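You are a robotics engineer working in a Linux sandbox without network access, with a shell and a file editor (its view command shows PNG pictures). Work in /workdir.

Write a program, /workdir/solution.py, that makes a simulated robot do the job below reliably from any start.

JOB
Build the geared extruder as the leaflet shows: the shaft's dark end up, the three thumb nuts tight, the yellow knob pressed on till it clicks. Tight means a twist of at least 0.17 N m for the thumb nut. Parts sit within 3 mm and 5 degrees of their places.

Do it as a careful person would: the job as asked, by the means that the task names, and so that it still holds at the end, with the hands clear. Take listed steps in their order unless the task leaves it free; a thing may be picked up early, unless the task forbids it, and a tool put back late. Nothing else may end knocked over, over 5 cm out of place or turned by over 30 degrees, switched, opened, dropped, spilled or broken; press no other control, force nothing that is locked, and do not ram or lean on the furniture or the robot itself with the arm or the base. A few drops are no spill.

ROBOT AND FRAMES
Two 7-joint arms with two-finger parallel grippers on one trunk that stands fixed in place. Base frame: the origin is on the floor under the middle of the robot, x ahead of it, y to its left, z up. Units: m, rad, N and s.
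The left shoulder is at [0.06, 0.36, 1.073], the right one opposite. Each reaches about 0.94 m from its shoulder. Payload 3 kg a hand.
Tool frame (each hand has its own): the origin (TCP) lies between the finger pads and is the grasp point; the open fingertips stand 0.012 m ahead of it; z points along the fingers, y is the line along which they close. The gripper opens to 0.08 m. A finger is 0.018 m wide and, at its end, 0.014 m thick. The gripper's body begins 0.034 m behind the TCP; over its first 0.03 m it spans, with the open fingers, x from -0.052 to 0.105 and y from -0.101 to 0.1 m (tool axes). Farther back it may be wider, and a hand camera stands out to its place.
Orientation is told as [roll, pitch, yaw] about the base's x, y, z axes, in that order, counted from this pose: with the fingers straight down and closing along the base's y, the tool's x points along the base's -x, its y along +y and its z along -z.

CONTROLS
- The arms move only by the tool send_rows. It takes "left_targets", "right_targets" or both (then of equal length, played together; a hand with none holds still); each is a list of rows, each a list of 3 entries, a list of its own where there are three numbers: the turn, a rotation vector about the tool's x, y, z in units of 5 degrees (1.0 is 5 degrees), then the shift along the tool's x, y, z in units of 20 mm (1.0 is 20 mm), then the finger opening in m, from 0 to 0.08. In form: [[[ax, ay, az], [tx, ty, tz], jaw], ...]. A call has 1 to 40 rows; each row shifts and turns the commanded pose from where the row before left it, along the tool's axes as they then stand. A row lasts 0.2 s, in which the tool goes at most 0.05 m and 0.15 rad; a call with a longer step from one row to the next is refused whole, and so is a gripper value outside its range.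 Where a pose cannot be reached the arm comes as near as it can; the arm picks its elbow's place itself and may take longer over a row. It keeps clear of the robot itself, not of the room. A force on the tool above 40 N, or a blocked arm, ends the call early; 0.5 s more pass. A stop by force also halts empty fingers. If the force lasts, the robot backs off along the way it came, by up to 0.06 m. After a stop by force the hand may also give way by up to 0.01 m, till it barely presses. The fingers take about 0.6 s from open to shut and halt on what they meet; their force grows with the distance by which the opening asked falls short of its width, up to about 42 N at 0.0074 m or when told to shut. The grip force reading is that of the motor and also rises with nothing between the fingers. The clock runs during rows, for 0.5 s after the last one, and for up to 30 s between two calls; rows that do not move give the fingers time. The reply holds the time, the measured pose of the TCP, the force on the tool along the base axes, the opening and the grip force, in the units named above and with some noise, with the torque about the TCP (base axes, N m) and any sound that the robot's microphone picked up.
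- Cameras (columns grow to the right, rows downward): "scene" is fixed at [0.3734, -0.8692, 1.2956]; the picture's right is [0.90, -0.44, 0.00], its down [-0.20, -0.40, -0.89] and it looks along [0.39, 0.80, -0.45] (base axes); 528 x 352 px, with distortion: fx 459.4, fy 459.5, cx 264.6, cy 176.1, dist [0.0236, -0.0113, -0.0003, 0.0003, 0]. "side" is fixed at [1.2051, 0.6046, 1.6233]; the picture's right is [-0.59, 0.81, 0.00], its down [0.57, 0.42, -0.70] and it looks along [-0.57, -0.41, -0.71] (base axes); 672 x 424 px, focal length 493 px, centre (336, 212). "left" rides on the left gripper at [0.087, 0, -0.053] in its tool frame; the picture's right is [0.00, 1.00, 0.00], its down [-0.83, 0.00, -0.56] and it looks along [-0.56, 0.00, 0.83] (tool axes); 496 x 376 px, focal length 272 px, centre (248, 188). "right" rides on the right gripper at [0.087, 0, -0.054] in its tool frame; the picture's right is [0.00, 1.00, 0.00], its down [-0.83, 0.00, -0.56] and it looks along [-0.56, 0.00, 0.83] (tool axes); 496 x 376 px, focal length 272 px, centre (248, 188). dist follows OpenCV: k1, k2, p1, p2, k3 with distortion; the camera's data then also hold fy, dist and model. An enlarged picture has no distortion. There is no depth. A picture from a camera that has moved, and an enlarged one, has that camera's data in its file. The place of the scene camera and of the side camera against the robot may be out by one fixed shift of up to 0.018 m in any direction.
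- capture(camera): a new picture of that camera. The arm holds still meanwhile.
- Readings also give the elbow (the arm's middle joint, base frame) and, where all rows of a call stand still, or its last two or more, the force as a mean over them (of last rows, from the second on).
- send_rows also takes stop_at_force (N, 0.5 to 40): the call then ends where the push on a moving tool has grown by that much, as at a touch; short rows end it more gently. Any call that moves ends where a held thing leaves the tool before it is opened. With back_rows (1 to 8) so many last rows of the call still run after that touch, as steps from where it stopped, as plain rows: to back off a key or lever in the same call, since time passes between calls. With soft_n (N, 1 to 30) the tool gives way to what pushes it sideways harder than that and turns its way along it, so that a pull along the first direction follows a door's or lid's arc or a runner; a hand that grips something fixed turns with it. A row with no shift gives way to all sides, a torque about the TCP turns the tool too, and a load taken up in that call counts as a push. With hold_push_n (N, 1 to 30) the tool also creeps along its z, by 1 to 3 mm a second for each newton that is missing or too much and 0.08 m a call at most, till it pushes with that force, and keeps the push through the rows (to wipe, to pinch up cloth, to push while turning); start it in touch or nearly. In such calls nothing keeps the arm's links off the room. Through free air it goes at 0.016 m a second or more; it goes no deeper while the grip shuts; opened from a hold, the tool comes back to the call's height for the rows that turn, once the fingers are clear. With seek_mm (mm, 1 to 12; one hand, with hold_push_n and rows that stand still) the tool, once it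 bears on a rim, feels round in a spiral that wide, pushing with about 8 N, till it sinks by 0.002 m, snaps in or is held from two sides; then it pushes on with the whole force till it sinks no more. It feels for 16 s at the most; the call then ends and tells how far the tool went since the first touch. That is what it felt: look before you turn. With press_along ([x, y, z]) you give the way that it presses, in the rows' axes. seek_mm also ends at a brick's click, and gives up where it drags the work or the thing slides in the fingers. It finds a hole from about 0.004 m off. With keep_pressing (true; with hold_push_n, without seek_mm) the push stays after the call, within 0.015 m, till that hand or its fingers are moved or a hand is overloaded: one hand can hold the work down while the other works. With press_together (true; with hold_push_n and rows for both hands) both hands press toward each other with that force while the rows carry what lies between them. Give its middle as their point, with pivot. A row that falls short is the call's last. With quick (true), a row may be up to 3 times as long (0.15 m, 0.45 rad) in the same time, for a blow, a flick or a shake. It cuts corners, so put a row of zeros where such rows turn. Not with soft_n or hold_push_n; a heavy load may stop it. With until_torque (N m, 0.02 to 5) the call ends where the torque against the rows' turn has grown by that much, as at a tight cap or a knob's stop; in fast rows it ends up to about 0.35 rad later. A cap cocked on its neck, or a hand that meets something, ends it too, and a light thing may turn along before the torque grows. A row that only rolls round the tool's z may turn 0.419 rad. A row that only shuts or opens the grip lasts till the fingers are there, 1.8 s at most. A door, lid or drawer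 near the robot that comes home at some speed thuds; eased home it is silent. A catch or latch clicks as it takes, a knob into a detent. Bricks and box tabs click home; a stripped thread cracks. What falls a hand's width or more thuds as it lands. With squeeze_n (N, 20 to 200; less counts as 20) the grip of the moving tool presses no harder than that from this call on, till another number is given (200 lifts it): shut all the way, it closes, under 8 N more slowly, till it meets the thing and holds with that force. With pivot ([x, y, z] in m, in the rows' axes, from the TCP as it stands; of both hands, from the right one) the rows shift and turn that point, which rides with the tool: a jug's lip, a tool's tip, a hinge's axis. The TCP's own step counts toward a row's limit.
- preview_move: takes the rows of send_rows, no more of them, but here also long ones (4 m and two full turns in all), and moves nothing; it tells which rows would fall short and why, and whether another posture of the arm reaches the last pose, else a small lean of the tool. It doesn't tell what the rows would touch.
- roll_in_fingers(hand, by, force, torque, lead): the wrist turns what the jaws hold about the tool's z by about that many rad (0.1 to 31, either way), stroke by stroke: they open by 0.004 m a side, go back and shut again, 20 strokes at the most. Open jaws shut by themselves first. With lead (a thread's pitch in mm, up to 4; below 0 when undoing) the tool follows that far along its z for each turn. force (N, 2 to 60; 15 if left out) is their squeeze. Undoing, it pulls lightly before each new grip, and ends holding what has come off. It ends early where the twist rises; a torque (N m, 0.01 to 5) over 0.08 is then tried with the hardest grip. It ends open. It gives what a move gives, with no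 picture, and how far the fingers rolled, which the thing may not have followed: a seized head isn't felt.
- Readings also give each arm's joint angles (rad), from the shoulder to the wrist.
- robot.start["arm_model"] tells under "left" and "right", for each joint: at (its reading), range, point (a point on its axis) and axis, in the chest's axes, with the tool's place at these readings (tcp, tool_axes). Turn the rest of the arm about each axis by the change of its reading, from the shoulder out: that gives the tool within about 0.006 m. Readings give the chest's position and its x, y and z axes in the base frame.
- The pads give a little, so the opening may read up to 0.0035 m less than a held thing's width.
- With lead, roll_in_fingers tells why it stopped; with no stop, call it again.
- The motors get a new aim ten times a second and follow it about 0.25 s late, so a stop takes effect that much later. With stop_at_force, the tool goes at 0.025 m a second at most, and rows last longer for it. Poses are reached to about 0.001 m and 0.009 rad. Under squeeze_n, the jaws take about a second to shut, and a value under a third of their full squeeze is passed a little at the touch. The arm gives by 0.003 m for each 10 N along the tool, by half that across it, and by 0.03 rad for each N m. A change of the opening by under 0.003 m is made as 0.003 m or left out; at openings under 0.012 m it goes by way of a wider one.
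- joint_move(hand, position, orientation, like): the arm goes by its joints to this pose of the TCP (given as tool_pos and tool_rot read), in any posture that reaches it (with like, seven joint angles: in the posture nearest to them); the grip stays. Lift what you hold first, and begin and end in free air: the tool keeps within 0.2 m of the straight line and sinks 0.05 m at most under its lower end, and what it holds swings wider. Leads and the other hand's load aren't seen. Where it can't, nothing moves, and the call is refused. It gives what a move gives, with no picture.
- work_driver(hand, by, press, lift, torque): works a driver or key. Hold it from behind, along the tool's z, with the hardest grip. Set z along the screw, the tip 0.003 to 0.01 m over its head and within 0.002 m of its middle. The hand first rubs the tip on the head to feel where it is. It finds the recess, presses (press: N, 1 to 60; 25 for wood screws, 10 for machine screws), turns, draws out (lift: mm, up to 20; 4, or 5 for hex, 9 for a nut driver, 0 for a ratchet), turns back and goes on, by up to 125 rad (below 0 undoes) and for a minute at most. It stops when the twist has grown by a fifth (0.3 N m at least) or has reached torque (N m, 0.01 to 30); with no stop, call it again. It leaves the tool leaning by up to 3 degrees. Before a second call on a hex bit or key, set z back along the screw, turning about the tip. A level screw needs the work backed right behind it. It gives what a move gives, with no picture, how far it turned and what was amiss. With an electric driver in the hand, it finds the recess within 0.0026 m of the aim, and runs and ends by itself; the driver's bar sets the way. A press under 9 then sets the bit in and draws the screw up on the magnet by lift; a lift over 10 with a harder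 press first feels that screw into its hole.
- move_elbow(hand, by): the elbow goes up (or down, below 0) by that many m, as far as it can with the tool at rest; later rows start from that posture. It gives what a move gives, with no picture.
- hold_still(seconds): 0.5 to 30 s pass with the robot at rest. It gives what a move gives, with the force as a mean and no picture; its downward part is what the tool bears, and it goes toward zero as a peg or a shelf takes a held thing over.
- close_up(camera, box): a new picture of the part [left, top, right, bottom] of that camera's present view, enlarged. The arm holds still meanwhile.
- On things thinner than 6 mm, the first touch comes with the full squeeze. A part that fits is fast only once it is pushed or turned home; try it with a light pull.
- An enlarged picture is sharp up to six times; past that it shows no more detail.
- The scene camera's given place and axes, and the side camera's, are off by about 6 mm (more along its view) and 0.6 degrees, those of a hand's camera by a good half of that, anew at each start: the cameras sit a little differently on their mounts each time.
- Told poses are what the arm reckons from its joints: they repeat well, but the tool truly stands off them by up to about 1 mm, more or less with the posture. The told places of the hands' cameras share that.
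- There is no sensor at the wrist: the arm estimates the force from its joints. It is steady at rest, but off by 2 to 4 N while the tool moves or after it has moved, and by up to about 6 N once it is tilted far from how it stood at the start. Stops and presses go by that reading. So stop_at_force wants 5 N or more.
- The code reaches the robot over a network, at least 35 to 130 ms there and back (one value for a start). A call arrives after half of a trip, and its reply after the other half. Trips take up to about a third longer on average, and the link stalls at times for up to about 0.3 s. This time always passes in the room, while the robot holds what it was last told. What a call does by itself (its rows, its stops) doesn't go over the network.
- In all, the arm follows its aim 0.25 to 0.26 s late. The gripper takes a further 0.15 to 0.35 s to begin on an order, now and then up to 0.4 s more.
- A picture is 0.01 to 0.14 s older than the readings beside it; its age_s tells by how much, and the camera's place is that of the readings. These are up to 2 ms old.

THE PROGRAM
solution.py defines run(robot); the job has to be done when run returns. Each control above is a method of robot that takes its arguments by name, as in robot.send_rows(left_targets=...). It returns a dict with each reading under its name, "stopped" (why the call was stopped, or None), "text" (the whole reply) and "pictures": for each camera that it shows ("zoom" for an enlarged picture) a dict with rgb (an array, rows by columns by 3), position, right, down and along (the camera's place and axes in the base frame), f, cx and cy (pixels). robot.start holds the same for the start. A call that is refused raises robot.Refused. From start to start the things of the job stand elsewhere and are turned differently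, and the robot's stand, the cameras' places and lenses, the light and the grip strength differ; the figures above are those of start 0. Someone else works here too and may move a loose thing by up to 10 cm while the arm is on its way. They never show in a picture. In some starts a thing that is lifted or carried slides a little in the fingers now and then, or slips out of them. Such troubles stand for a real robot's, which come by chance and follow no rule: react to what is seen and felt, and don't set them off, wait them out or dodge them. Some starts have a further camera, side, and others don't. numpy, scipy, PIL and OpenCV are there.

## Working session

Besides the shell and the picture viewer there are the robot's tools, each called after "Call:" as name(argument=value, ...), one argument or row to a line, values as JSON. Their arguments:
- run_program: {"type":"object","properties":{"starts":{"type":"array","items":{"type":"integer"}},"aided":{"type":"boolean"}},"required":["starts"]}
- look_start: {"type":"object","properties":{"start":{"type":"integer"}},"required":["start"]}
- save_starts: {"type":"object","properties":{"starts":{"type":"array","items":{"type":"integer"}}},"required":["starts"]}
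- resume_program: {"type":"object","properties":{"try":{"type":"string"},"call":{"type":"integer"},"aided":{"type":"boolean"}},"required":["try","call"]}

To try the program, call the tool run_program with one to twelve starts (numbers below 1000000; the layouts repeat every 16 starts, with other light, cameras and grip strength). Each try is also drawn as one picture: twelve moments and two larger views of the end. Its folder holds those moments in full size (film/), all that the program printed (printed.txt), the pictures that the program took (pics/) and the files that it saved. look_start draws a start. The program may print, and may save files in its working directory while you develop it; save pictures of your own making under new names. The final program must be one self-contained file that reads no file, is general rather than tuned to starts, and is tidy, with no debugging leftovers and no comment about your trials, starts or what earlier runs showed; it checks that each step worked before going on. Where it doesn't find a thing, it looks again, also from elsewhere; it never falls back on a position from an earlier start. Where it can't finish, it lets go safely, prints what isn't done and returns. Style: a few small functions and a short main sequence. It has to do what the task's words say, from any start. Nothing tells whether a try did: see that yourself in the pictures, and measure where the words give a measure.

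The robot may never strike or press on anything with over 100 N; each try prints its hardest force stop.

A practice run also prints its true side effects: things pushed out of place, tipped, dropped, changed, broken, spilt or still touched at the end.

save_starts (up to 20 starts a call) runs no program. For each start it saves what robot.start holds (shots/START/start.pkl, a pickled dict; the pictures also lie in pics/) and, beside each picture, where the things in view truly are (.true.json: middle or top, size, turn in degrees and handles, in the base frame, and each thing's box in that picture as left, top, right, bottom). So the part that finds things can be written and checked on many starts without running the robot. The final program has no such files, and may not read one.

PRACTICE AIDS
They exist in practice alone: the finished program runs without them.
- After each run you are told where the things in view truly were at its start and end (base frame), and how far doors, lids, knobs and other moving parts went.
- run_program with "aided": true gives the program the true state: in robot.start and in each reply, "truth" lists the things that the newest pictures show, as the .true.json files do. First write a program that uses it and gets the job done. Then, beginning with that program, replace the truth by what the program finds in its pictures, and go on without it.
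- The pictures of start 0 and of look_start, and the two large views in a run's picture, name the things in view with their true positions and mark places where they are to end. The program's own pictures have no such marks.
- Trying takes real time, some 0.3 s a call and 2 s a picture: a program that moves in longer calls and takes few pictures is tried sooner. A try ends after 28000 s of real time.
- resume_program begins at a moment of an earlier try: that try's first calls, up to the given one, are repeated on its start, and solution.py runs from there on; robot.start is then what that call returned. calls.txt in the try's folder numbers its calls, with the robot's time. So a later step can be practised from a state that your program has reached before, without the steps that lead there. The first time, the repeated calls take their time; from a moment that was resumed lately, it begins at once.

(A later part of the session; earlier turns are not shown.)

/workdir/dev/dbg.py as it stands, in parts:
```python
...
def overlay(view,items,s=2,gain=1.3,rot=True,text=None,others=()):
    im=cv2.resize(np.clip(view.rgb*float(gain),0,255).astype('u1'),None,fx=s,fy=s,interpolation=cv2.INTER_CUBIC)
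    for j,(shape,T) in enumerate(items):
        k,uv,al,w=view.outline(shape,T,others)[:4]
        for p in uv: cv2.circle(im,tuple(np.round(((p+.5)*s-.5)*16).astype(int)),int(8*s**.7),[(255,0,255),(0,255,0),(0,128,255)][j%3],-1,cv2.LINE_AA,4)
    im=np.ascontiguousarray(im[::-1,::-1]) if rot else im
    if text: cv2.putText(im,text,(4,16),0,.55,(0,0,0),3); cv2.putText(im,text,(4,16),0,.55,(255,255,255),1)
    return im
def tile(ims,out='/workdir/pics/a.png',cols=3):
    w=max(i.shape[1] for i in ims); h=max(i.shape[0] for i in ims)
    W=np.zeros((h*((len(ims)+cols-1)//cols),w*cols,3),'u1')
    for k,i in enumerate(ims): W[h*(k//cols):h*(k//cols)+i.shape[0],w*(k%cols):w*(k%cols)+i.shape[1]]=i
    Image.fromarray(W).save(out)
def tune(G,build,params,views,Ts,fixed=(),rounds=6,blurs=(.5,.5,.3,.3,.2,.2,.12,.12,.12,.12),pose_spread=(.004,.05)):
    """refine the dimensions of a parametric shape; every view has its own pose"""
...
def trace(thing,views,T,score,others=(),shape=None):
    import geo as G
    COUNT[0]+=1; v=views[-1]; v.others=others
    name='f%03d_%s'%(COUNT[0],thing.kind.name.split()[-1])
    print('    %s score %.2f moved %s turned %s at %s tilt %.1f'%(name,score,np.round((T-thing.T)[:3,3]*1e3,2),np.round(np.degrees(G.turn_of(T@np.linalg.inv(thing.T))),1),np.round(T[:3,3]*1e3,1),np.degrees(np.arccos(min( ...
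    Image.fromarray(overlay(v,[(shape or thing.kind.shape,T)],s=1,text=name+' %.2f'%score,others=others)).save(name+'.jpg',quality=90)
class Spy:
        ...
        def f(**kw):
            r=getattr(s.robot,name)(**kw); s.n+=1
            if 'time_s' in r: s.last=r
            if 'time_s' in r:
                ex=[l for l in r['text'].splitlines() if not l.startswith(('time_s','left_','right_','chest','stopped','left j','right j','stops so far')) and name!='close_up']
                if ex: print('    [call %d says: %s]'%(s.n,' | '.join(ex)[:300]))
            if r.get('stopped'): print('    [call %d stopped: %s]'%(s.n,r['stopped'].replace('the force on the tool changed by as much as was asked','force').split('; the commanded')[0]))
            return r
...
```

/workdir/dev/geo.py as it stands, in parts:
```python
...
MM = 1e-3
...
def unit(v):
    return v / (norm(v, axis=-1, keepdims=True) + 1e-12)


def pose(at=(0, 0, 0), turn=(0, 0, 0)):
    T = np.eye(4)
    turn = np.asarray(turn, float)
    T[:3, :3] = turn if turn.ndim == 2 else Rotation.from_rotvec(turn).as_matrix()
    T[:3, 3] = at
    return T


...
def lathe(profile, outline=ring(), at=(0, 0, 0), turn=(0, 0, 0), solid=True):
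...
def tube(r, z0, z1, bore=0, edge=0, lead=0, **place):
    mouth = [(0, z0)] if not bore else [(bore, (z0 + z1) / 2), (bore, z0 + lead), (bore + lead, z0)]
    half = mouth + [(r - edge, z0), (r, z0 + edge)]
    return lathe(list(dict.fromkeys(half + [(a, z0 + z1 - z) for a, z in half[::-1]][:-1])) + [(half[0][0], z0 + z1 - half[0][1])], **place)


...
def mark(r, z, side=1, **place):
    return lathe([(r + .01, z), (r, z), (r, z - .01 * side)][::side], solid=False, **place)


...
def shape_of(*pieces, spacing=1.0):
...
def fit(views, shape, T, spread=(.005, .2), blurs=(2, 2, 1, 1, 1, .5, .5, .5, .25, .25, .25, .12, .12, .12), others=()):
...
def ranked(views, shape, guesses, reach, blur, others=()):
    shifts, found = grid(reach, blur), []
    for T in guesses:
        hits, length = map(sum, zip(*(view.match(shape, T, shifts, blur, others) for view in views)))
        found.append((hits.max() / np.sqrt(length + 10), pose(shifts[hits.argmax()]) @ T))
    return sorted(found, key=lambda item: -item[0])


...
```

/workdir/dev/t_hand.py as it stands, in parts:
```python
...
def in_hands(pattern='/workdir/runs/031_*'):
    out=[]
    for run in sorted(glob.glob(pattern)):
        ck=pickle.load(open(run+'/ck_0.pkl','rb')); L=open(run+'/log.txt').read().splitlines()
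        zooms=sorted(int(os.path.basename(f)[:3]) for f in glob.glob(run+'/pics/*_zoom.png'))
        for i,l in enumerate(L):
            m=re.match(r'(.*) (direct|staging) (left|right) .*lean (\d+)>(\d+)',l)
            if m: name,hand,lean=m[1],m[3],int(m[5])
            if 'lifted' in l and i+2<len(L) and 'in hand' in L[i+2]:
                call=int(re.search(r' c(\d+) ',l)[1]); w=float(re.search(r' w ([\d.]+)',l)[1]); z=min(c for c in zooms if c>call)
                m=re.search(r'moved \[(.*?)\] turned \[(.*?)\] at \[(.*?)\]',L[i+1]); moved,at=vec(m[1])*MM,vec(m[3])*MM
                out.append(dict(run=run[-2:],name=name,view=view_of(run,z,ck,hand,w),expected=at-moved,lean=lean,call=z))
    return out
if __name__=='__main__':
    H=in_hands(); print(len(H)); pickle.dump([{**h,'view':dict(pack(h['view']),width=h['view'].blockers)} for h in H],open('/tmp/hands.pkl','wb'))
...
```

View /workdir/pics/a.png

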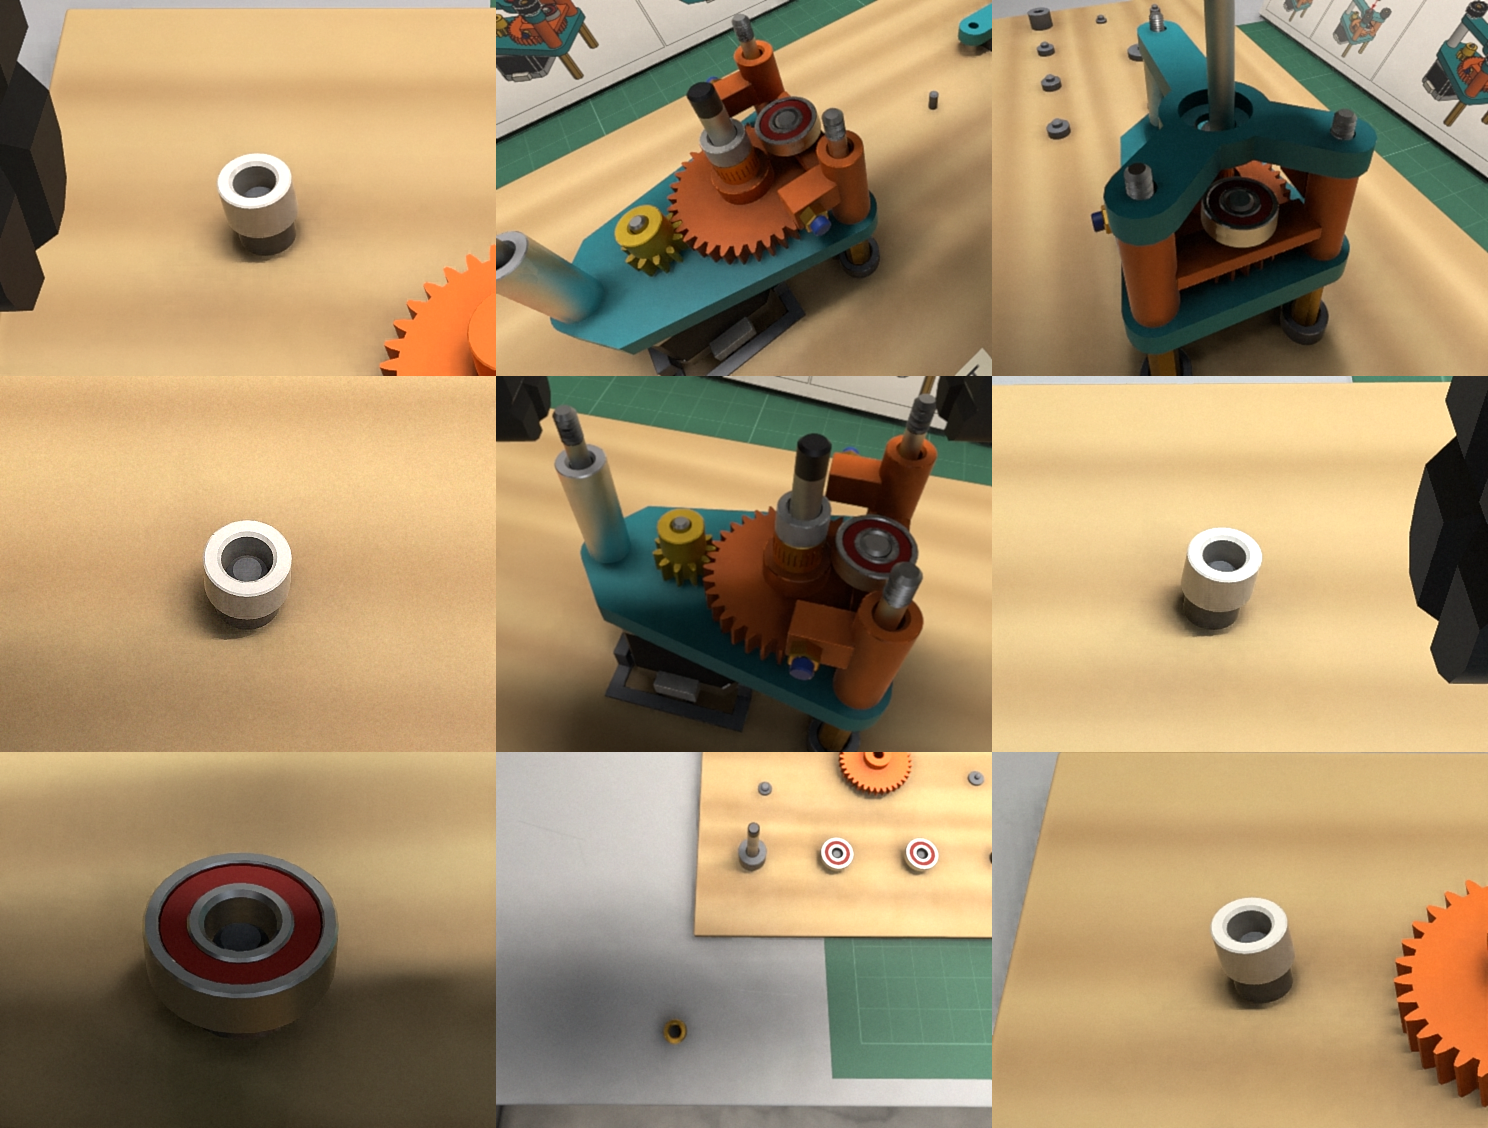

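```bash
cd /workdir/dev; python - <<'E'
s=open('t_hand.py').read()
s=s.replace("z=min(c for c in zooms if c>call)","z=zooms[sum(c<=call for c in shots)]")
s=s.replace("        for i,l in enumerate(L):","        shots=[int(l.split()[0]) for l in open(run+'/calls.txt') if 'close_up' in l]; assert len(shots)==len(zooms)\n        for i,l in enumerate(L):")
open('t_hand.py','w').write(s)
E
python t_hand.py bearing
```

```text
63
[('48', 29), ('48', 8), ('48', 16), ('48', 22), ('48', 16), ('49', 0), ('50', 0), ('50', 0), ('50', 0), ('50', 1), ('51', 0), ('51', 4), ('51', 0), ('53', 29), ('53', 29), ('53', 16), ('54', 29), ('54', 29), ('54', 29), ('55', 29), ('56', 0), ('58', 16), ('58', 0), ('59', 16), ('61', 16), ('63', 0)]
```

View /workdir/pics/a.png

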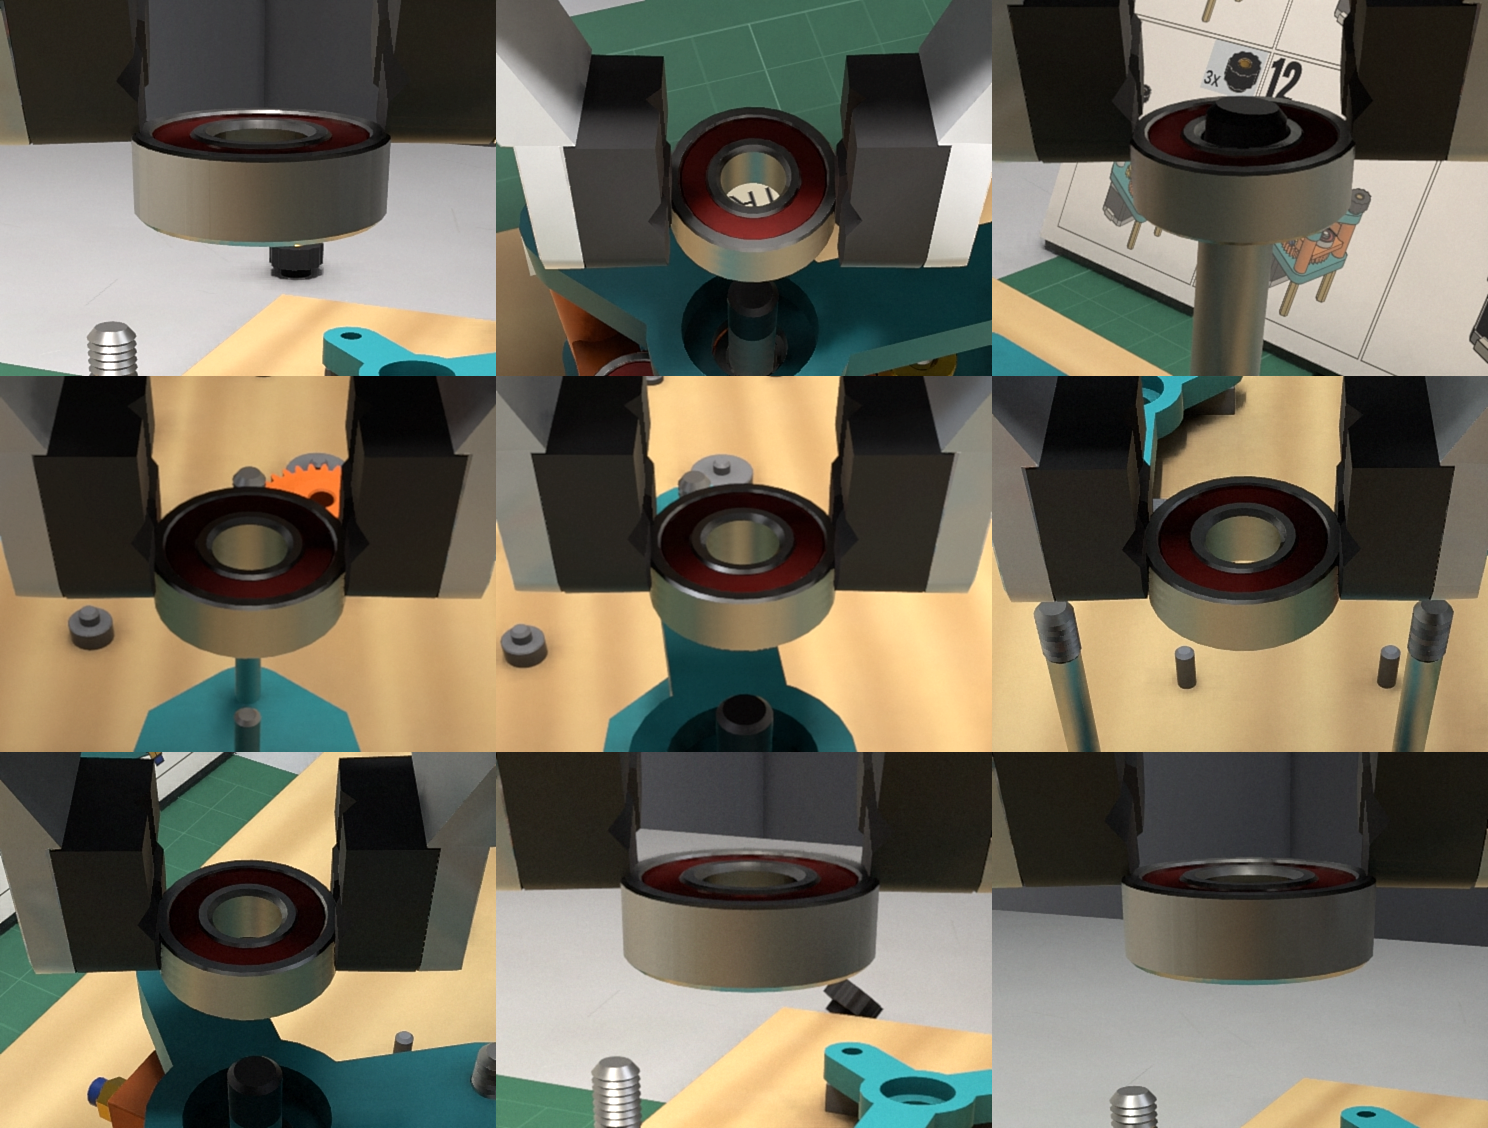

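```bash
cd /workdir/dev; cat > t_tune.py <<'E'
from t_hand import *
import geo
H=in_hands(); K={k.name:k for k in KINDS}
def bias(shape,hs,Ts):
    d=[]
    for h,T in zip(hs,Ts):
        ray=unit(h['expected']-h['view'].T[:3,3]); e=(T[:3,3]-h['expected'])/MM; side=h['view'].T[:3,0]
        d.append([e@ray,e@np.cross(ray,side),e@side])
    return np.array(d)
def refit(shape,hs,phases=[np.eye(4)]):
    Ts=[];S=[]
    for h in hs:
        g=[pose(h['expected'])@p for p in phases]
        st=ranked([h['view']],shape,g,(.001,.001,.001),.5*MM)[:3]
        T,s=max((fit([h['view']],shape,T,(.003,.03),FINE) for _,T in st),key=lambda f:f[1]); Ts.append(T); S.append(s)
    return Ts,np.array(S)
def report(shape,hs,**k):
    Ts,S=refit(shape,hs,**k); d=bias(shape,hs,Ts); print('n',len(hs),'score %.2f'%S.mean(),'along/up/side mean',np.median(d,0),'sd',d.std(0),'along',np.round(d[:,0],1)); return Ts
def bearing(r=11,e=.5,h=7,bore=4.1,lead=.6,a=6,b=9.3,d=.3):
    half=[(bore,h/2),(bore,lead),(bore+lead,0),(a,0),(a,d),(b,d),(b,0),(r-e,0),(r,e)]
    return shape_of(lathe(half+[(x,h-z) for x,z in half[::-1]]))
def bearing2(r=11,e=.5,h=7,bore=4.1,lead=.6,a=6,b=9.3):
    return shape_of(tube(r,0,h,bore,e,lead),mark(a,h),mark(b,h),mark(a,0,-1),mark(b,0,-1))
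def rod(r,h,e,bore,lead): return shape_of(tube(r,0,h,bore,e,lead))
if __name__=='__main__':
    hs=[h for h in H if h['name']=='bearing']; hs=[h for i,h in enumerate(hs) if i not in(3,4,9)]
    report(BEARING.shape,hs)
    P=dict(r=11,e=.5,h=7,bore=4.1,lead=.6,a=6,b=9.3); Ts=report(bearing2(**P),hs)
    P,Ts=tune(geo,bearing2,P,[h['view'] for h in hs],Ts,fixed=('r',)); Ts=report(bearing2(**P),hs)
    tile([overlay(h['view'],[(bearing2(**P),T)],s=2,gain=1.5)[150:650,200:800] for h,T in list(zip(hs,Ts))[:12:2]])
E
python t_tune.py
```

```text
n 23 score 0.61 along/up/side mean [1.32 0.17 0.06] sd [0.65 0.3  0.5 ] along [1.  2.3 0.9 0.4 1.8 1.9 2.2 2.2 1.6 1.7 0.8 0.9 0.9 2.2 1.2 1.  1.3 1.4 0.2 2.3 2.4 0.9 0.5]
n 23 score 0.61 along/up/side mean [-0.95  0.14  0.08] sd [0.67 0.28 0.45] along [-1.1  0.5 -1.3 -2.  -0.3  0.1 -0.1 -0.3 -0.6 -0.6 -1.3 -1.1 -1.5 -0.6 -1.5 -1.9 -1.2 -0.9 -1.4 -0.2  0.1 -0.5 -1.6]
{'e': '0.23(0.02)', 'h': '6.85(0.04)', 'bore': '4.18(0.03)', 'lead': '0.57(0.03)', 'a': '5.80(0.03)', 'b': '9.31(0.03)'} [0.63 0.74 0.72 0.73 0.68 0.69 0.66 0.75 0.78 0.75 0.68 0.65 0.79 0.6  0.61 0.65 0.61 0.72 0.8  0.69 0.8  0.78 0.74]
n 23 score 0.72 along/up/side mean [-0.19  0.32  0.07] sd [0.62 0.3  0.47] along [-0.3  1.  -0.7 -1.4  0.3  0.6  0.6  0.3 -0.1 -0.  -0.6 -0.3 -0.8  0.8  0.1 -0.5 -0.2 -0.2 -1.   0.4  0.8 -0.2 -1. ]
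```

View /workdir/pics/a.png

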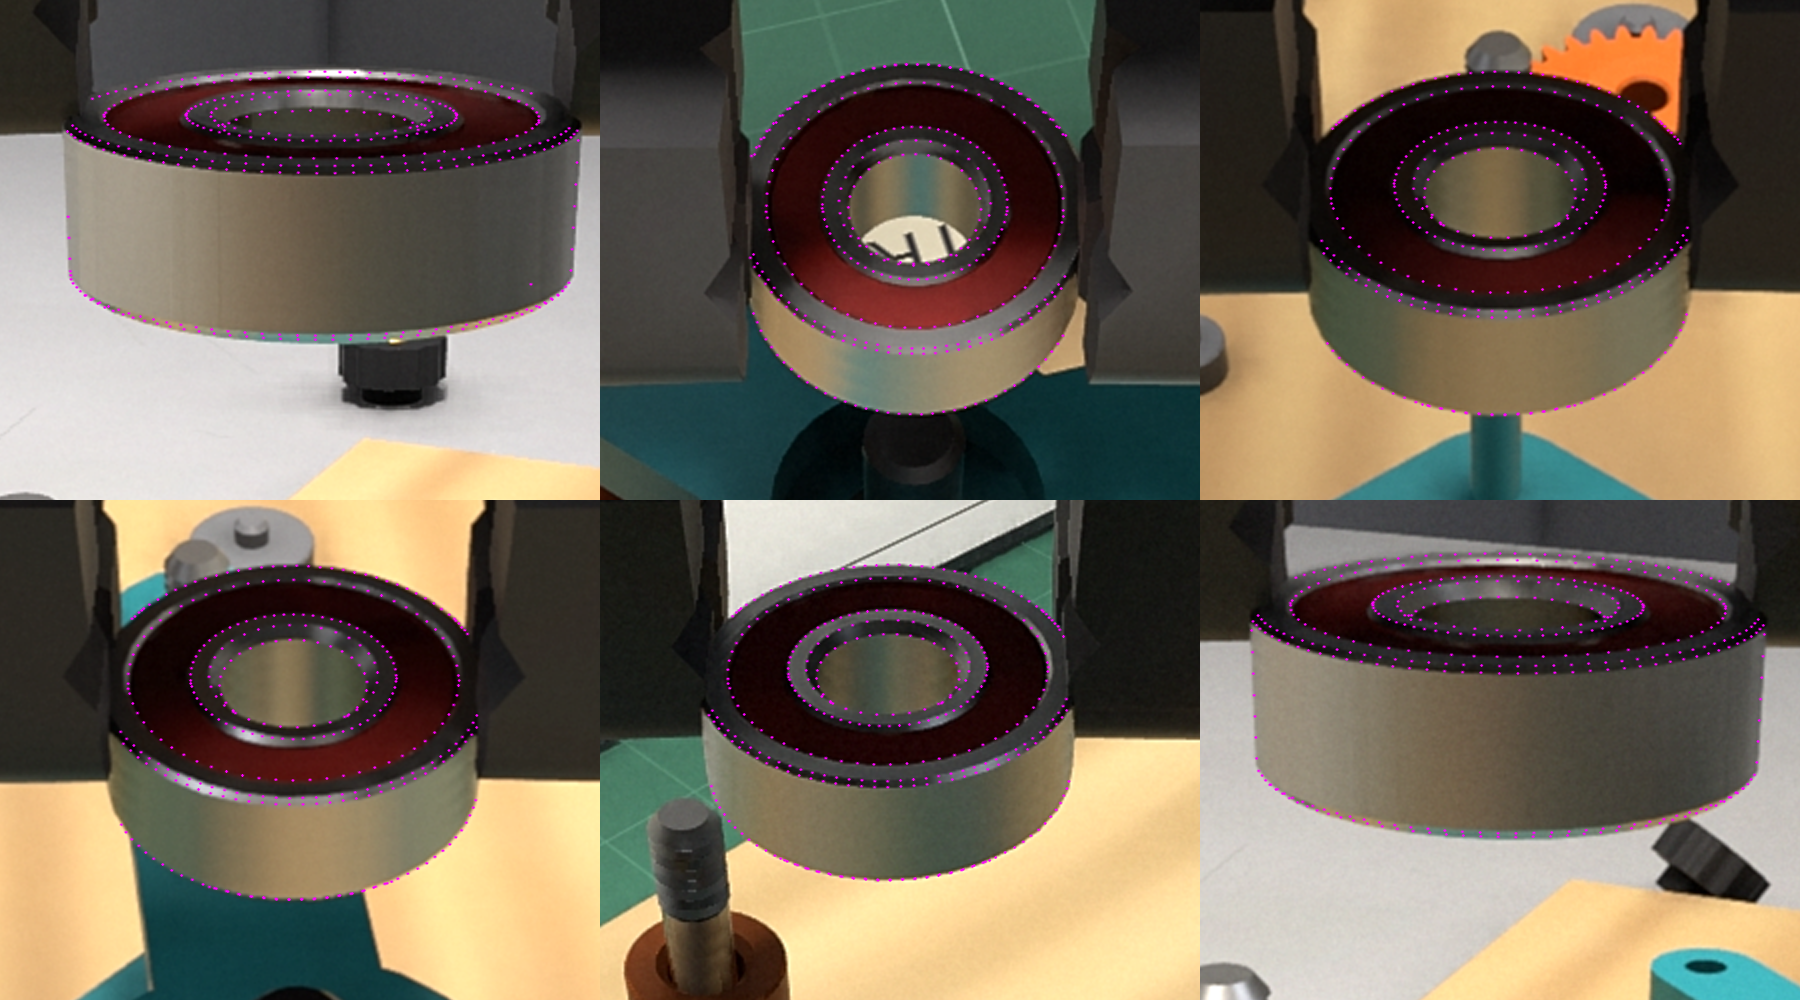

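```bash
cd /workdir/dev; wc -l *.py; cat geo.py arm.py
```

```text
   154 arm.py
   125 bench.py
    44 campaign1.py
    35 campaign2.py
   124 dbg.py
   270 geo.py
    85 kit.py
    66 lib.py
    23 m_base.py
    35 m_fing.py
    32 m_he.py
    50 m_parts.py
    25 meas.py
    12 ortho.py
   110 plan.py
   126 sight.py
    12 t_dbg.py
    26 t_hand.py
    25 t_insp.py
    25 t_loc.py
     9 t_log.py
    14 t_one.py
    36 t_plan.py
    26 t_pose.py
    18 t_scan.py
    16 t_spots.py
    10 t_surv.py
    11 t_table.py
    30 t_tune.py
    15 t_why.py
    14 truthy.py
   424 work.py
  2027 total
from collections import namedtuple
from functools import cache
from itertools import product

import cv2
import numpy as np
from numpy.linalg import inv, norm
from scipy.spatial.transform import Rotation

MM = 1e-3
X, Y, Z = np.eye(3)


def unit(v):
    return v / (norm(v, axis=-1, keepdims=True) + 1e-12)


def pose(at=(0, 0, 0), turn=(0, 0, 0)):
    T = np.eye(4)
    turn = np.asarray(turn, float)
    T[:3, :3] = turn if turn.ndim == 2 else Rotation.from_rotvec(turn).as_matrix()
    T[:3, 3] = at
    return T


def apply(T, points):
    return points @ T[:3, :3].T + T[:3, 3]


def turn_of(T):
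    return Rotation.from_matrix(T[:3, :3]).as_rotvec()


def nudged(T, step):
    return pose(T[:3, 3] + step[:3], Rotation.from_rotvec(step[3:]).as_matrix() @ T[:3, :3])


def gap_between(A, B):
    return np.r_[B[:3, 3] - A[:3, 3], turn_of(B @ inv(A))]


def ring(n=32, radii=(1,), phases=None):
    phases = np.arange(len(radii)) / len(radii) if phases is None else np.array(phases)
    a = 2 * np.pi * (np.arange(n)[:, None] + phases).ravel() / n
    return np.tile(radii, n)[:, None] * np.c_[np.cos(a), np.sin(a)]


def hull(*discs):
    points = np.vstack([ring(24) * r + (x, y) for x, y, r in discs]).astype(np.float32)
    return cv2.convexHull(points)[:, 0].astype(float)


FACETS = np.vstack([np.c_[ring(24), np.zeros(24)], Z, -Z])


def lathe(profile, outline=ring(), at=(0, 0, 0), turn=(0, 0, 0), solid=True):
    T = pose(np.array(at) * MM, turn)
    local = np.array([np.c_[outline * r, np.full(len(outline), z)] for r, z in profile]) * MM
    V = apply(T, local)
    W = np.roll(V, -1, 1)
    N = unit(np.cross(W[:-1] - V[1:], W[1:] - V[:-1]))
    edges = np.vstack([np.concatenate(e, -1).reshape(-1, 12) for e in (
        (V[1:-1], W[1:-1], N[:-1], N[1:]), (V[:-1], V[1:], np.roll(N, 1, 1), N))])
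    normals = FACETS @ T[:3, :3].T
    planes = np.c_[normals, -(V.reshape(-1, 3) @ normals.T).max(0)]
    return edges[np.sum(edges[:, 6:9] * edges[:, 9:], 1) < 0.9999], planes if solid else None


def tube(r, z0, z1, bore=0, edge=0, lead=0, **place):
    mouth = [(0, z0)] if not bore else [(bore, (z0 + z1) / 2), (bore, z0 + lead), (bore + lead, z0)]
    half = mouth + [(r - edge, z0), (r, z0 + edge)]
    return lathe(list(dict.fromkeys(half + [(a, z0 + z1 - z) for a, z in half[::-1]][:-1])) + [(half[0][0], z0 + z1 - half[0][1])], **place)


def slab(outline, z0, z1, **place):
    middle = outline.mean(0)
    at = np.array(place.pop("at", (0, 0, 0))) + pose(turn=place.get("turn", (0, 0, 0)))[:3, :2] @ middle
    return lathe([(0, z0), (1, z0), (1, z1), (0, z1)], outline - middle, at, **place)


def box(x0, x1, y0, y1, z0, z1, **place):
    return slab(np.array([(x0, y0), (x1, y0), (x1, y1), (x0, y1)], float), z0, z1, **place)


def mark(r, z, side=1, **place):
    return lathe([(r + .01, z), (r, z), (r, z - .01 * side)][::side], solid=False, **place)


def depth_in(planes, points):
    return -(planes[..., :3] @ points.T + planes[..., 3:]).max(1)


def cloud_of(pieces, pitch=5 * MM):
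    points = []
    for edges, planes in pieces:
        if planes is not None:
            low, high = edges[:, :3].min(0), edges[:, :3].max(0)
            count = int(norm(edges[:, 3:6] - edges[:, :3], axis=1).max() / (pitch / 3)) + 2
            top = np.mgrid[low[0]:high[0]:pitch, low[1]:high[1]:pitch, high[2] - 1e-5:high[2]:1].reshape(3, -1).T
            points += [np.linspace(edges[:, :3], edges[:, 3:6], count).reshape(-1, 3), top[depth_in(planes[None], top)[0] > 0]]
    points = np.vstack(points)
    points = points[np.argsort(-points[:, 2] - norm(points[:, :2], axis=1) / 2)]
    return points[np.unique(np.floor(points / (pitch / 2)), axis=0, return_index=True)[1]]


def shape_of(*pieces, spacing=1.0):
    rows = []
    for edges, own in pieces:
        a, b = edges[:, :3], edges[:, 3:6]
        length = norm(b - a, axis=1)
        count = np.ceil(length / (spacing * MM)).astype(int)
        k = np.repeat(np.arange(len(a)), count)
        share = (np.arange(len(k)) - (np.cumsum(count) - count)[k] + .5) / count[k]
        p, n1, n2 = a[k] + (b - a)[k] * share[:, None], edges[k, 6:9], edges[k, 9:]
        keep = np.ones(len(k), bool)
        others = np.array([q for _, q in pieces if q is not None and q is not own])
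        if own is not None and len(others):
            u, v, w = ((depth_in(others, p + .2 * MM * unit(d)) > 0).any(0) for d in (n1 - n2, n2 - n1, n1 + n2))
            keep = np.where(np.sum(n1 * n2, 1) > .8, ~w, (w == (u | v)) & ~(u & v))
        rows.append(np.c_[p, unit(b - a)[k], n1, n2, length[k] / count[k] / MM][keep])
    return Shape(np.vstack(rows), np.array([p for _, p in pieces if p is not None]))


def joined(members):
    rows = [np.c_[apply(T, s.points), s.tangents @ T[:3, :3].T, s.n1 @ T[:3, :3].T, s.n2 @ T[:3, :3].T, s.weights] for s, T in members]
    return Shape(np.vstack(rows), np.vstack([s.planes @ inv(T) for s, T in members]))


class Shape:
    def __init__(self, rows, planes):
        self.planes = planes
        self.points, self.tangents, self.n1, self.n2 = np.split(rows[:, :12], 4, 1)
        self.weights = rows[:, 12]
        self.sharp = np.sum(self.n1 * self.n2, 1) < .8
        self.middle = (self.points.min(0) + self.points.max(0)) / 2
        self.radius = norm(self.points - self.middle, axis=1).max()

    def hides(self, points, eye, grow):
        start = (self.planes[..., :3] @ points.T + self.planes[..., 3:] - grow).astype(np.float32)
        end = (self.planes[..., :3] @ eye + self.planes[..., 3] - grow).astype(np.float32)[..., None]
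        t = start / (start - end + 1e-12)
        enter = np.where(start > 0, np.where(end > 0, 2, t), 0).max(1)
        leave = np.where(end > 0, t, 1).min(1)
        return (enter < leave).any(0)

    def seen_from(self, eye):
        ray = eye - self.points
        f1, f2 = np.sum(ray * self.n1, 1) > 0, np.sum(ray * self.n2, 1) > 0
        k = np.flatnonzero((f1 != f2) | (self.sharp & f1))
        return k[~self.hides(self.points[k], eye, -.9 * MM)]


def distinct(pixels):
    pixels = np.rint(pixels).astype(np.int32)
    _, first, back = np.unique(pixels @ (1, 2 ** 20), return_index=True, return_inverse=True)
    return pixels[first], back


class View:
    def __init__(self, picture, T):
        self.rgb, self.T, self.f = picture["rgb"], T, picture["f"]
        self.centre = np.array([picture["cx"], picture["cy"]]) - .5
        self.log = cv2.GaussianBlur(np.log(self.rgb.astype(np.float32) + 20), (0, 0), .8)
        self.blockers, self.grains = [], {}

    def project(self, points):
        q = apply(inv(self.T), points)
        return self.centre + self.f * q[..., :2] / np.maximum(q[..., 2:], MM)

    def holds(self, uv, margin=3):
        return np.all((uv >= margin) & (uv < np.array(self.rgb.shape[1::-1]) - 1 - margin), -1)

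    def outline(self, shape, T, others=()):
        eye = self.T[:3, 3]
        k = shape.seen_from(apply(inv(T), eye))
        k = k[self.holds(self.project(apply(T, shape.points[k])))]
        for other, S in [*self.blockers, *others]:
            k = k[~other.hides(apply(inv(S) @ T, shape.points[k]), apply(inv(S), eye), .4 * MM)]
        points = apply(T, shape.points[k])
        uv = self.project(points)
        along = self.project(points + MM * shape.tangents[k] @ T[:3, :3].T) - uv
        return k, uv, unit(along), shape.weights[k] * norm(along, axis=1) * norm(points - eye, axis=1) / (self.f * MM)

    def colours(self, shape, T):
        eye, middle = self.T[:3, 3], apply(T, shape.middle)
        behind = middle + shape.radius * (unit(middle - eye) + grid((1, 1, 0), .08) @ self.T[:3, :3].T)
        uv = self.project(behind)
        u, v = np.rint(uv[shape.hides(apply(inv(T), behind), apply(inv(T), eye), -.7 * MM) & self.holds(uv)]).astype(int).T
        return self.log[v, u]

    def grain(self, shrink):
        if shrink not in self.grains:
            small = cv2.blur(self.log, (shrink | 1, shrink | 1))[::shrink, ::shrink]
            small = cv2.GaussianBlur(small, (0, 0), .7)
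            slope = (cv2.Sobel(small, -1, 1, 0) + 1j * cv2.Sobel(small, -1, 0, 1)) / 8
            self.grains[shrink] = np.pad((slope ** 2).sum(2) / ((abs(slope) ** 2).sum(2) + .04 ** 2), 1).astype(np.complex64)
        return self.grains[shrink]

    def match(self, shape, T, shifts, blur, others=()):
        _, uv, along, weight = self.outline(shape, T, others)
        middle = apply(T, shape.middle)
        shrink = max(1, round(blur * self.f / norm(middle - self.T[:3, 3])))
        grain = self.grain(shrink)
        cells, cell = distinct(uv / shrink)
        moves, move = distinct((self.project(middle + shifts) - self.project(middle)) / shrink)
        template = np.zeros(len(cells), np.complex64)
        np.add.at(template, cell, weight * (along @ (1, -1j)) ** 2)
        column, row = ((moves[:, k, None] + cells[:, k] + 1).clip(0, grain.shape[1 - k] - 1) for k in range(2))
        return -(grain.take(row * grain.shape[1] + column) @ template).real[move], weight.sum()

    def edges_across(self, uv, along, reach):
        across = np.c_[-along[:, 1], along[:, 0]]
        s = np.arange(-reach - 2, reach + 3)
        line = uv[:, None] + s[:, None] * across[:, None]
        grids = [(line + t * along[:, None]).astype(np.float32) for t in (-2, 0, 2)]
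        strip = sum(cv2.remap(self.log, g, None, cv2.INTER_LINEAR, borderMode=cv2.BORDER_REPLICATE) for g in grids) / 3
        g = norm(strip[:, 2:] - strip[:, :-2], axis=2)
        left, mid, right = g[:, :-2], g[:, 1:-1], g[:, 2:]
        peak = (mid > left) & (mid >= right)
        offset = s[2:-2] + np.where(peak, .5 * (right - left) / (2 * mid - left - right + 1e-9), 0)
        return across, offset, peak * mid ** 2 / (mid ** 2 + .12 ** 2) * (mid > .04)


def normal_terms(view, shape, T, blur, others=()):
    k, uv, along, weight = view.outline(shape, T, others)
    if len(k) < 5:
        return np.zeros((0, 6)), np.zeros(0), np.zeros(0), 0, 0
    points = apply(T, shape.points[k])
    q = apply(inv(view.T), points)
    scale = view.f / q[:, 2]
    sigma = max(1., blur * np.median(scale))
    across, offset, strength = view.edges_across(uv, along, int(2.5 * sigma + 1))
    share = strength * np.exp(-.5 * (offset / sigma) ** 2)
    mass = share.sum(1)
    miss = (share * offset).sum(1) / (mass + 1e-9) / scale
    normal = np.c_[across, -np.sum(across * q[:, :2], 1) / q[:, 2]] @ view.T[:3, :3].T
    J = np.c_[normal, np.cross(points - T[:3, 3], normal)]
    w = weight * mass / (mass + .3) / (sigma / scale + .3 * MM) ** 2
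    return J, miss, w, np.sum(weight * share.max(1)), weight.sum()


def fit(views, shape, T, spread=(.005, .2), blurs=(2, 2, 1, 1, 1, .5, .5, .5, .25, .25, .25, .12, .12, .12), others=()):
    first = T
    prior = np.diag(np.repeat(spread, 6 // len(spread)) ** -2.)
    for blur in blurs:
        A, b = prior.copy(), prior @ gap_between(T, first)
        found = total = 0
        for view in views:
            J, miss, w, hit, length = normal_terms(view, shape, T, blur * MM, others)
            A, b = A + J.T @ (J * w[:, None]), b + J.T @ (w * miss)
            found, total = found + hit, total + length
        T = nudged(T, np.linalg.solve(A, b))
    return T, found / (total + 1e-9)


def grid(reach, step):
    axes = [np.arange(-int(r / step), int(r / step) + 1) * step for r in reach]
    return np.stack(np.meshgrid(*axes), -1).reshape(-1, 3)


def ranked(views, shape, guesses, reach, blur, others=()):
    shifts, found = grid(reach, blur), []
    for T in guesses:
        hits, length = map(sum, zip(*(view.match(shape, T, shifts, blur, others) for view in views)))
        found.append((hits.max() / np.sqrt(length + 10), pose(shifts[hits.argmax()]) @ T))
    return sorted(found, key=lambda item: -item[0])


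def tilts(T, angles, count=8, about=np.zeros(3)):
    return [T] + [T @ pose(about, np.r_[axis, 0] * np.radians(a)) @ pose(-about) for a in angles for axis in ring(count)]
from geo import *
from dbg import note  #D

UPPER_ARM, FOREARM, FOREARM_BEND, WRIST_OFFSET, WRIST_HEIGHT = .3266, .3928, .2116, .088, .207
FINGERS_DOWN = np.diag([-1., 1., -1., 1.])
FINGERTIP = 12.4 * MM
STILL = [[0, 0, 0], [0, 0, 0]]
FINGER = [(9, 14.2, -6.5, 12.4), (9.5, 17.5, -12, -6.5), (10, 21.5, -18, -12), (11, 27, -34, -18)]
BODY = [(-17.5, 17.5, -102, 102, -55, -33.8), (-30, 30, -102, 102, -110, -55), (-52, -28, -18, 18, -85, -44.5),
        (0, 70, -17, 17, -110, -60), (70, 112, -22, 22, -90, -50), (-55, 55, -55, 55, -260, -105)]


def dot(a, b):
    return np.sum(a * b, -1, keepdims=True)


def camera_pose(picture):
    axes = np.c_[picture["right"], picture["down"], picture["along"]]
    return pose(picture["position"], Rotation.from_matrix(axes).as_matrix())


def hand_boxes(jaw):
    w = jaw / 2 / MM
    finger = [(-x, x, w, w + y, z0, z1) for x, y, z0, z1 in FINGER]
    return np.array(finger + BODY).reshape(-1, 3, 2) * MM


def hand_corners(jaw):
    corners = np.array([c for spans in hand_boxes(jaw) for c in product(*spans)])
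    return np.vstack([corners, corners * (1, -1, 1)])


def hand_clearance(tools, jaw, points, enough=.01):
    lowest = (tools[:, 2, :3] @ hand_corners(jaw).T + tools[:, 2, 3:]).min()
    points = points[points[:, 2] > lowest - enough].astype(np.float32)
    back = inv(tools).astype(np.float32)
    x, y, z = (back[:, k, :3] @ points.T + back[:, k, 3:] for k in range(3))
    y, gap = abs(y), np.full(len(tools), enough)
    for (x0, x1), (y0, y1), (z0, z1) in hand_boxes(jaw).tolist():
        outside = np.maximum(np.maximum(abs(x - (x0 + x1) / 2) - (x1 - x0) / 2, abs(y - (y0 + y1) / 2) - (y1 - y0) / 2),
                             abs(z - (z0 + z1) / 2) - (z1 - z0) / 2)
        gap = np.minimum(gap, outside.min(1, initial=enough))
    return gap


class Arm:
    def __init__(self, robot, name):
        self.robot, self.name, self.reading = robot, name, robot.start
        self.side = 1 if name == "left" else -1
        self.shoulder = np.add(robot.start["chest position"], robot.start["arm_model"][name]["point"][0])
        self.jaw = float(min(.08, self.width))
        self.lens = robot.start["pictures"][name]
        self.mount = inv(self.tool) @ camera_pose(self.lens)
        self.trim, self.aim = np.eye(4), self.tool

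    @property
    def tool(self):
        turn = Rotation.from_euler("xyz", self.reading[self.name + "_tool_rot"]).as_matrix()
        return pose(self.reading[self.name + "_tool_pos"], turn) @ FINGERS_DOWN

    @property
    def width(self):
        return self.reading[self.name + "_width"]

    def call(self, control, **args):
        reply = getattr(self.robot, control)(**args)
        if self.name + "_tool_pos" in reply:
            self.reading = reply
        return reply

    def wrist(self, at, axis):
        centre = at - WRIST_HEIGHT * axis
        forearm = centre - self.shoulder
        for _ in range(4):
            back = unit(dot(forearm, axis) * axis - forearm)
            span = centre + WRIST_OFFSET * back - self.shoulder
            d = norm(span, axis=-1, keepdims=True)
            dip = np.arccos(np.clip((d * d + FOREARM ** 2 - UPPER_ARM ** 2) / (2 * d * FOREARM), -1, 1)) + FOREARM_BEND
            forearm = np.cos(dip) * span / d + np.sin(dip) * unit(dot(span / d, Z) * span / d - Z)
        return back, d[..., 0], np.arctan2(-dot(forearm, back), dot(forearm, axis))[..., 0]

    def posture(self, T):
        back, stretch, bend = self.wrist(T[..., :3, 3], T[..., :3, 2])
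        spin = self.side * np.arctan2(dot(back, T[..., :3, 1]), dot(back, T[..., :3, 0]))[..., 0]
        return stretch, bend, (spin + 3.93) % (2 * np.pi) - 3.93

    def strain(self, T):
        stretch, bend, spin = self.posture(T)
        over = np.array([(stretch - .68) / .027, (.55 - bend) / .27, (abs(spin + .785) - 2.1) / .4]).clip(0)
        return np.where(over.max(0) < 1, (over ** 2).sum(0), np.inf)

    def posed(self, at, axis, spin):
        axis = unit(axis)
        back = self.wrist(np.asarray(at, float), axis)[0]
        return pose(at, np.c_[back, np.cross(axis, back), axis]) @ pose(turn=-self.side * spin * Z)

    def path(self, A, B, step):
        spins = self.posture(np.array([A, B]))[2]
        gap = gap_between(A, B)
        count = max(norm(gap[:3]) / step, np.hypot(spins[1] - spins[0], norm(B[:3, 2] - A[:3, 2])) / min(.4, 5 * step))
        shares = np.linspace(0, 1, int(count) + 2)[1:]
        if norm(gap[3:]) < .5:
            return [nudged(A, s * gap) for s in shares]
        return [self.posed(A[:3, 3] + s * (B - A)[:3, 3], A[:3, 2] + s * (B - A)[:3, 2], spins[0] + s * (spins[1] - spins[0])) for s in shares]

    def rows(self, poses, stretch=1):
        rows = []
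        for T in poses:
            step = gap_between(self.aim, T)
            count = int(max(norm(step[:3]) / .048, norm(step[3:]) / .145) / stretch) + 1
            for _ in range(count):
                shift, turn = step.reshape(2, 3) @ self.aim[:3, :3] / count
                rows.append([(turn / np.radians(5)).tolist(), (shift / .02).tolist(), self.jaw])
                self.aim = nudged(self.aim, step / count)
        return rows

    def send(self, rows, steer=True, **options):
        for k in range(0, len(rows), 40):
            stopped = self.call("send_rows", **{self.name + "_targets": rows[k:k + 40]}, **options)["stopped"]
            if stopped:
                break
        error = gap_between(self.aim, self.tool)
        astray = "hold_push_n" in options or norm(error[:3]) > .002 or norm(error[3:]) > .02
        self.aim = nudged(self.aim, error * (1 if stopped or astray and steer else .4 * steer * any(row[:2] != STILL for row in rows)))
        return stopped

    def move(self, *goals, step=.04, **options):
        ends = [self.aim, *goals]
        return self.send(self.rows([T for A, B in zip(ends, goals) for T in self.path(A, B, step)]), **options)

    def press(self, force, poses=None):
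        down = (-self.aim[2, :3]).tolist()
        return self.send(self.rows(poses or [self.aim] * 3), hold_push_n=force, press_along=down)

    def shove(self, force, depth=.045):
        way = -Z - .15 * unit((self.aim[:3, 3] - self.shoulder) * (1, 1, 0))
        poses = [pose(way * d) @ self.aim for d in np.arange(2 * MM, depth, 2 * MM)]
        return self.send(self.rows(poses), stop_at_force=force)

    def wait(self, rows=2, **options):
        return self.send([STILL + [self.jaw]] * rows, **options)

    def grip(self, jaw, **options):
        self.jaw = float(np.clip(jaw, 0, .08))
        return self.wait(1, **options)

    def picture(self, points):
        height, width = self.lens["rgb"].shape[:2]
        size = np.array([width, height])
        uv = View(self.lens, self.tool @ self.mount @ self.trim).project(points)
        half = size / 2 * np.clip((np.ptp(uv, axis=0) / size).max(), 1 / 6, 1)
        middle = np.clip((uv.min(0) + uv.max(0)) / 2, half, size - half)
        box = [int(round(v)) for v in (*(middle - half), *(middle + half))]
        return self.call("close_up", camera=self.name, box=box)["pictures"]["zoom"]
```

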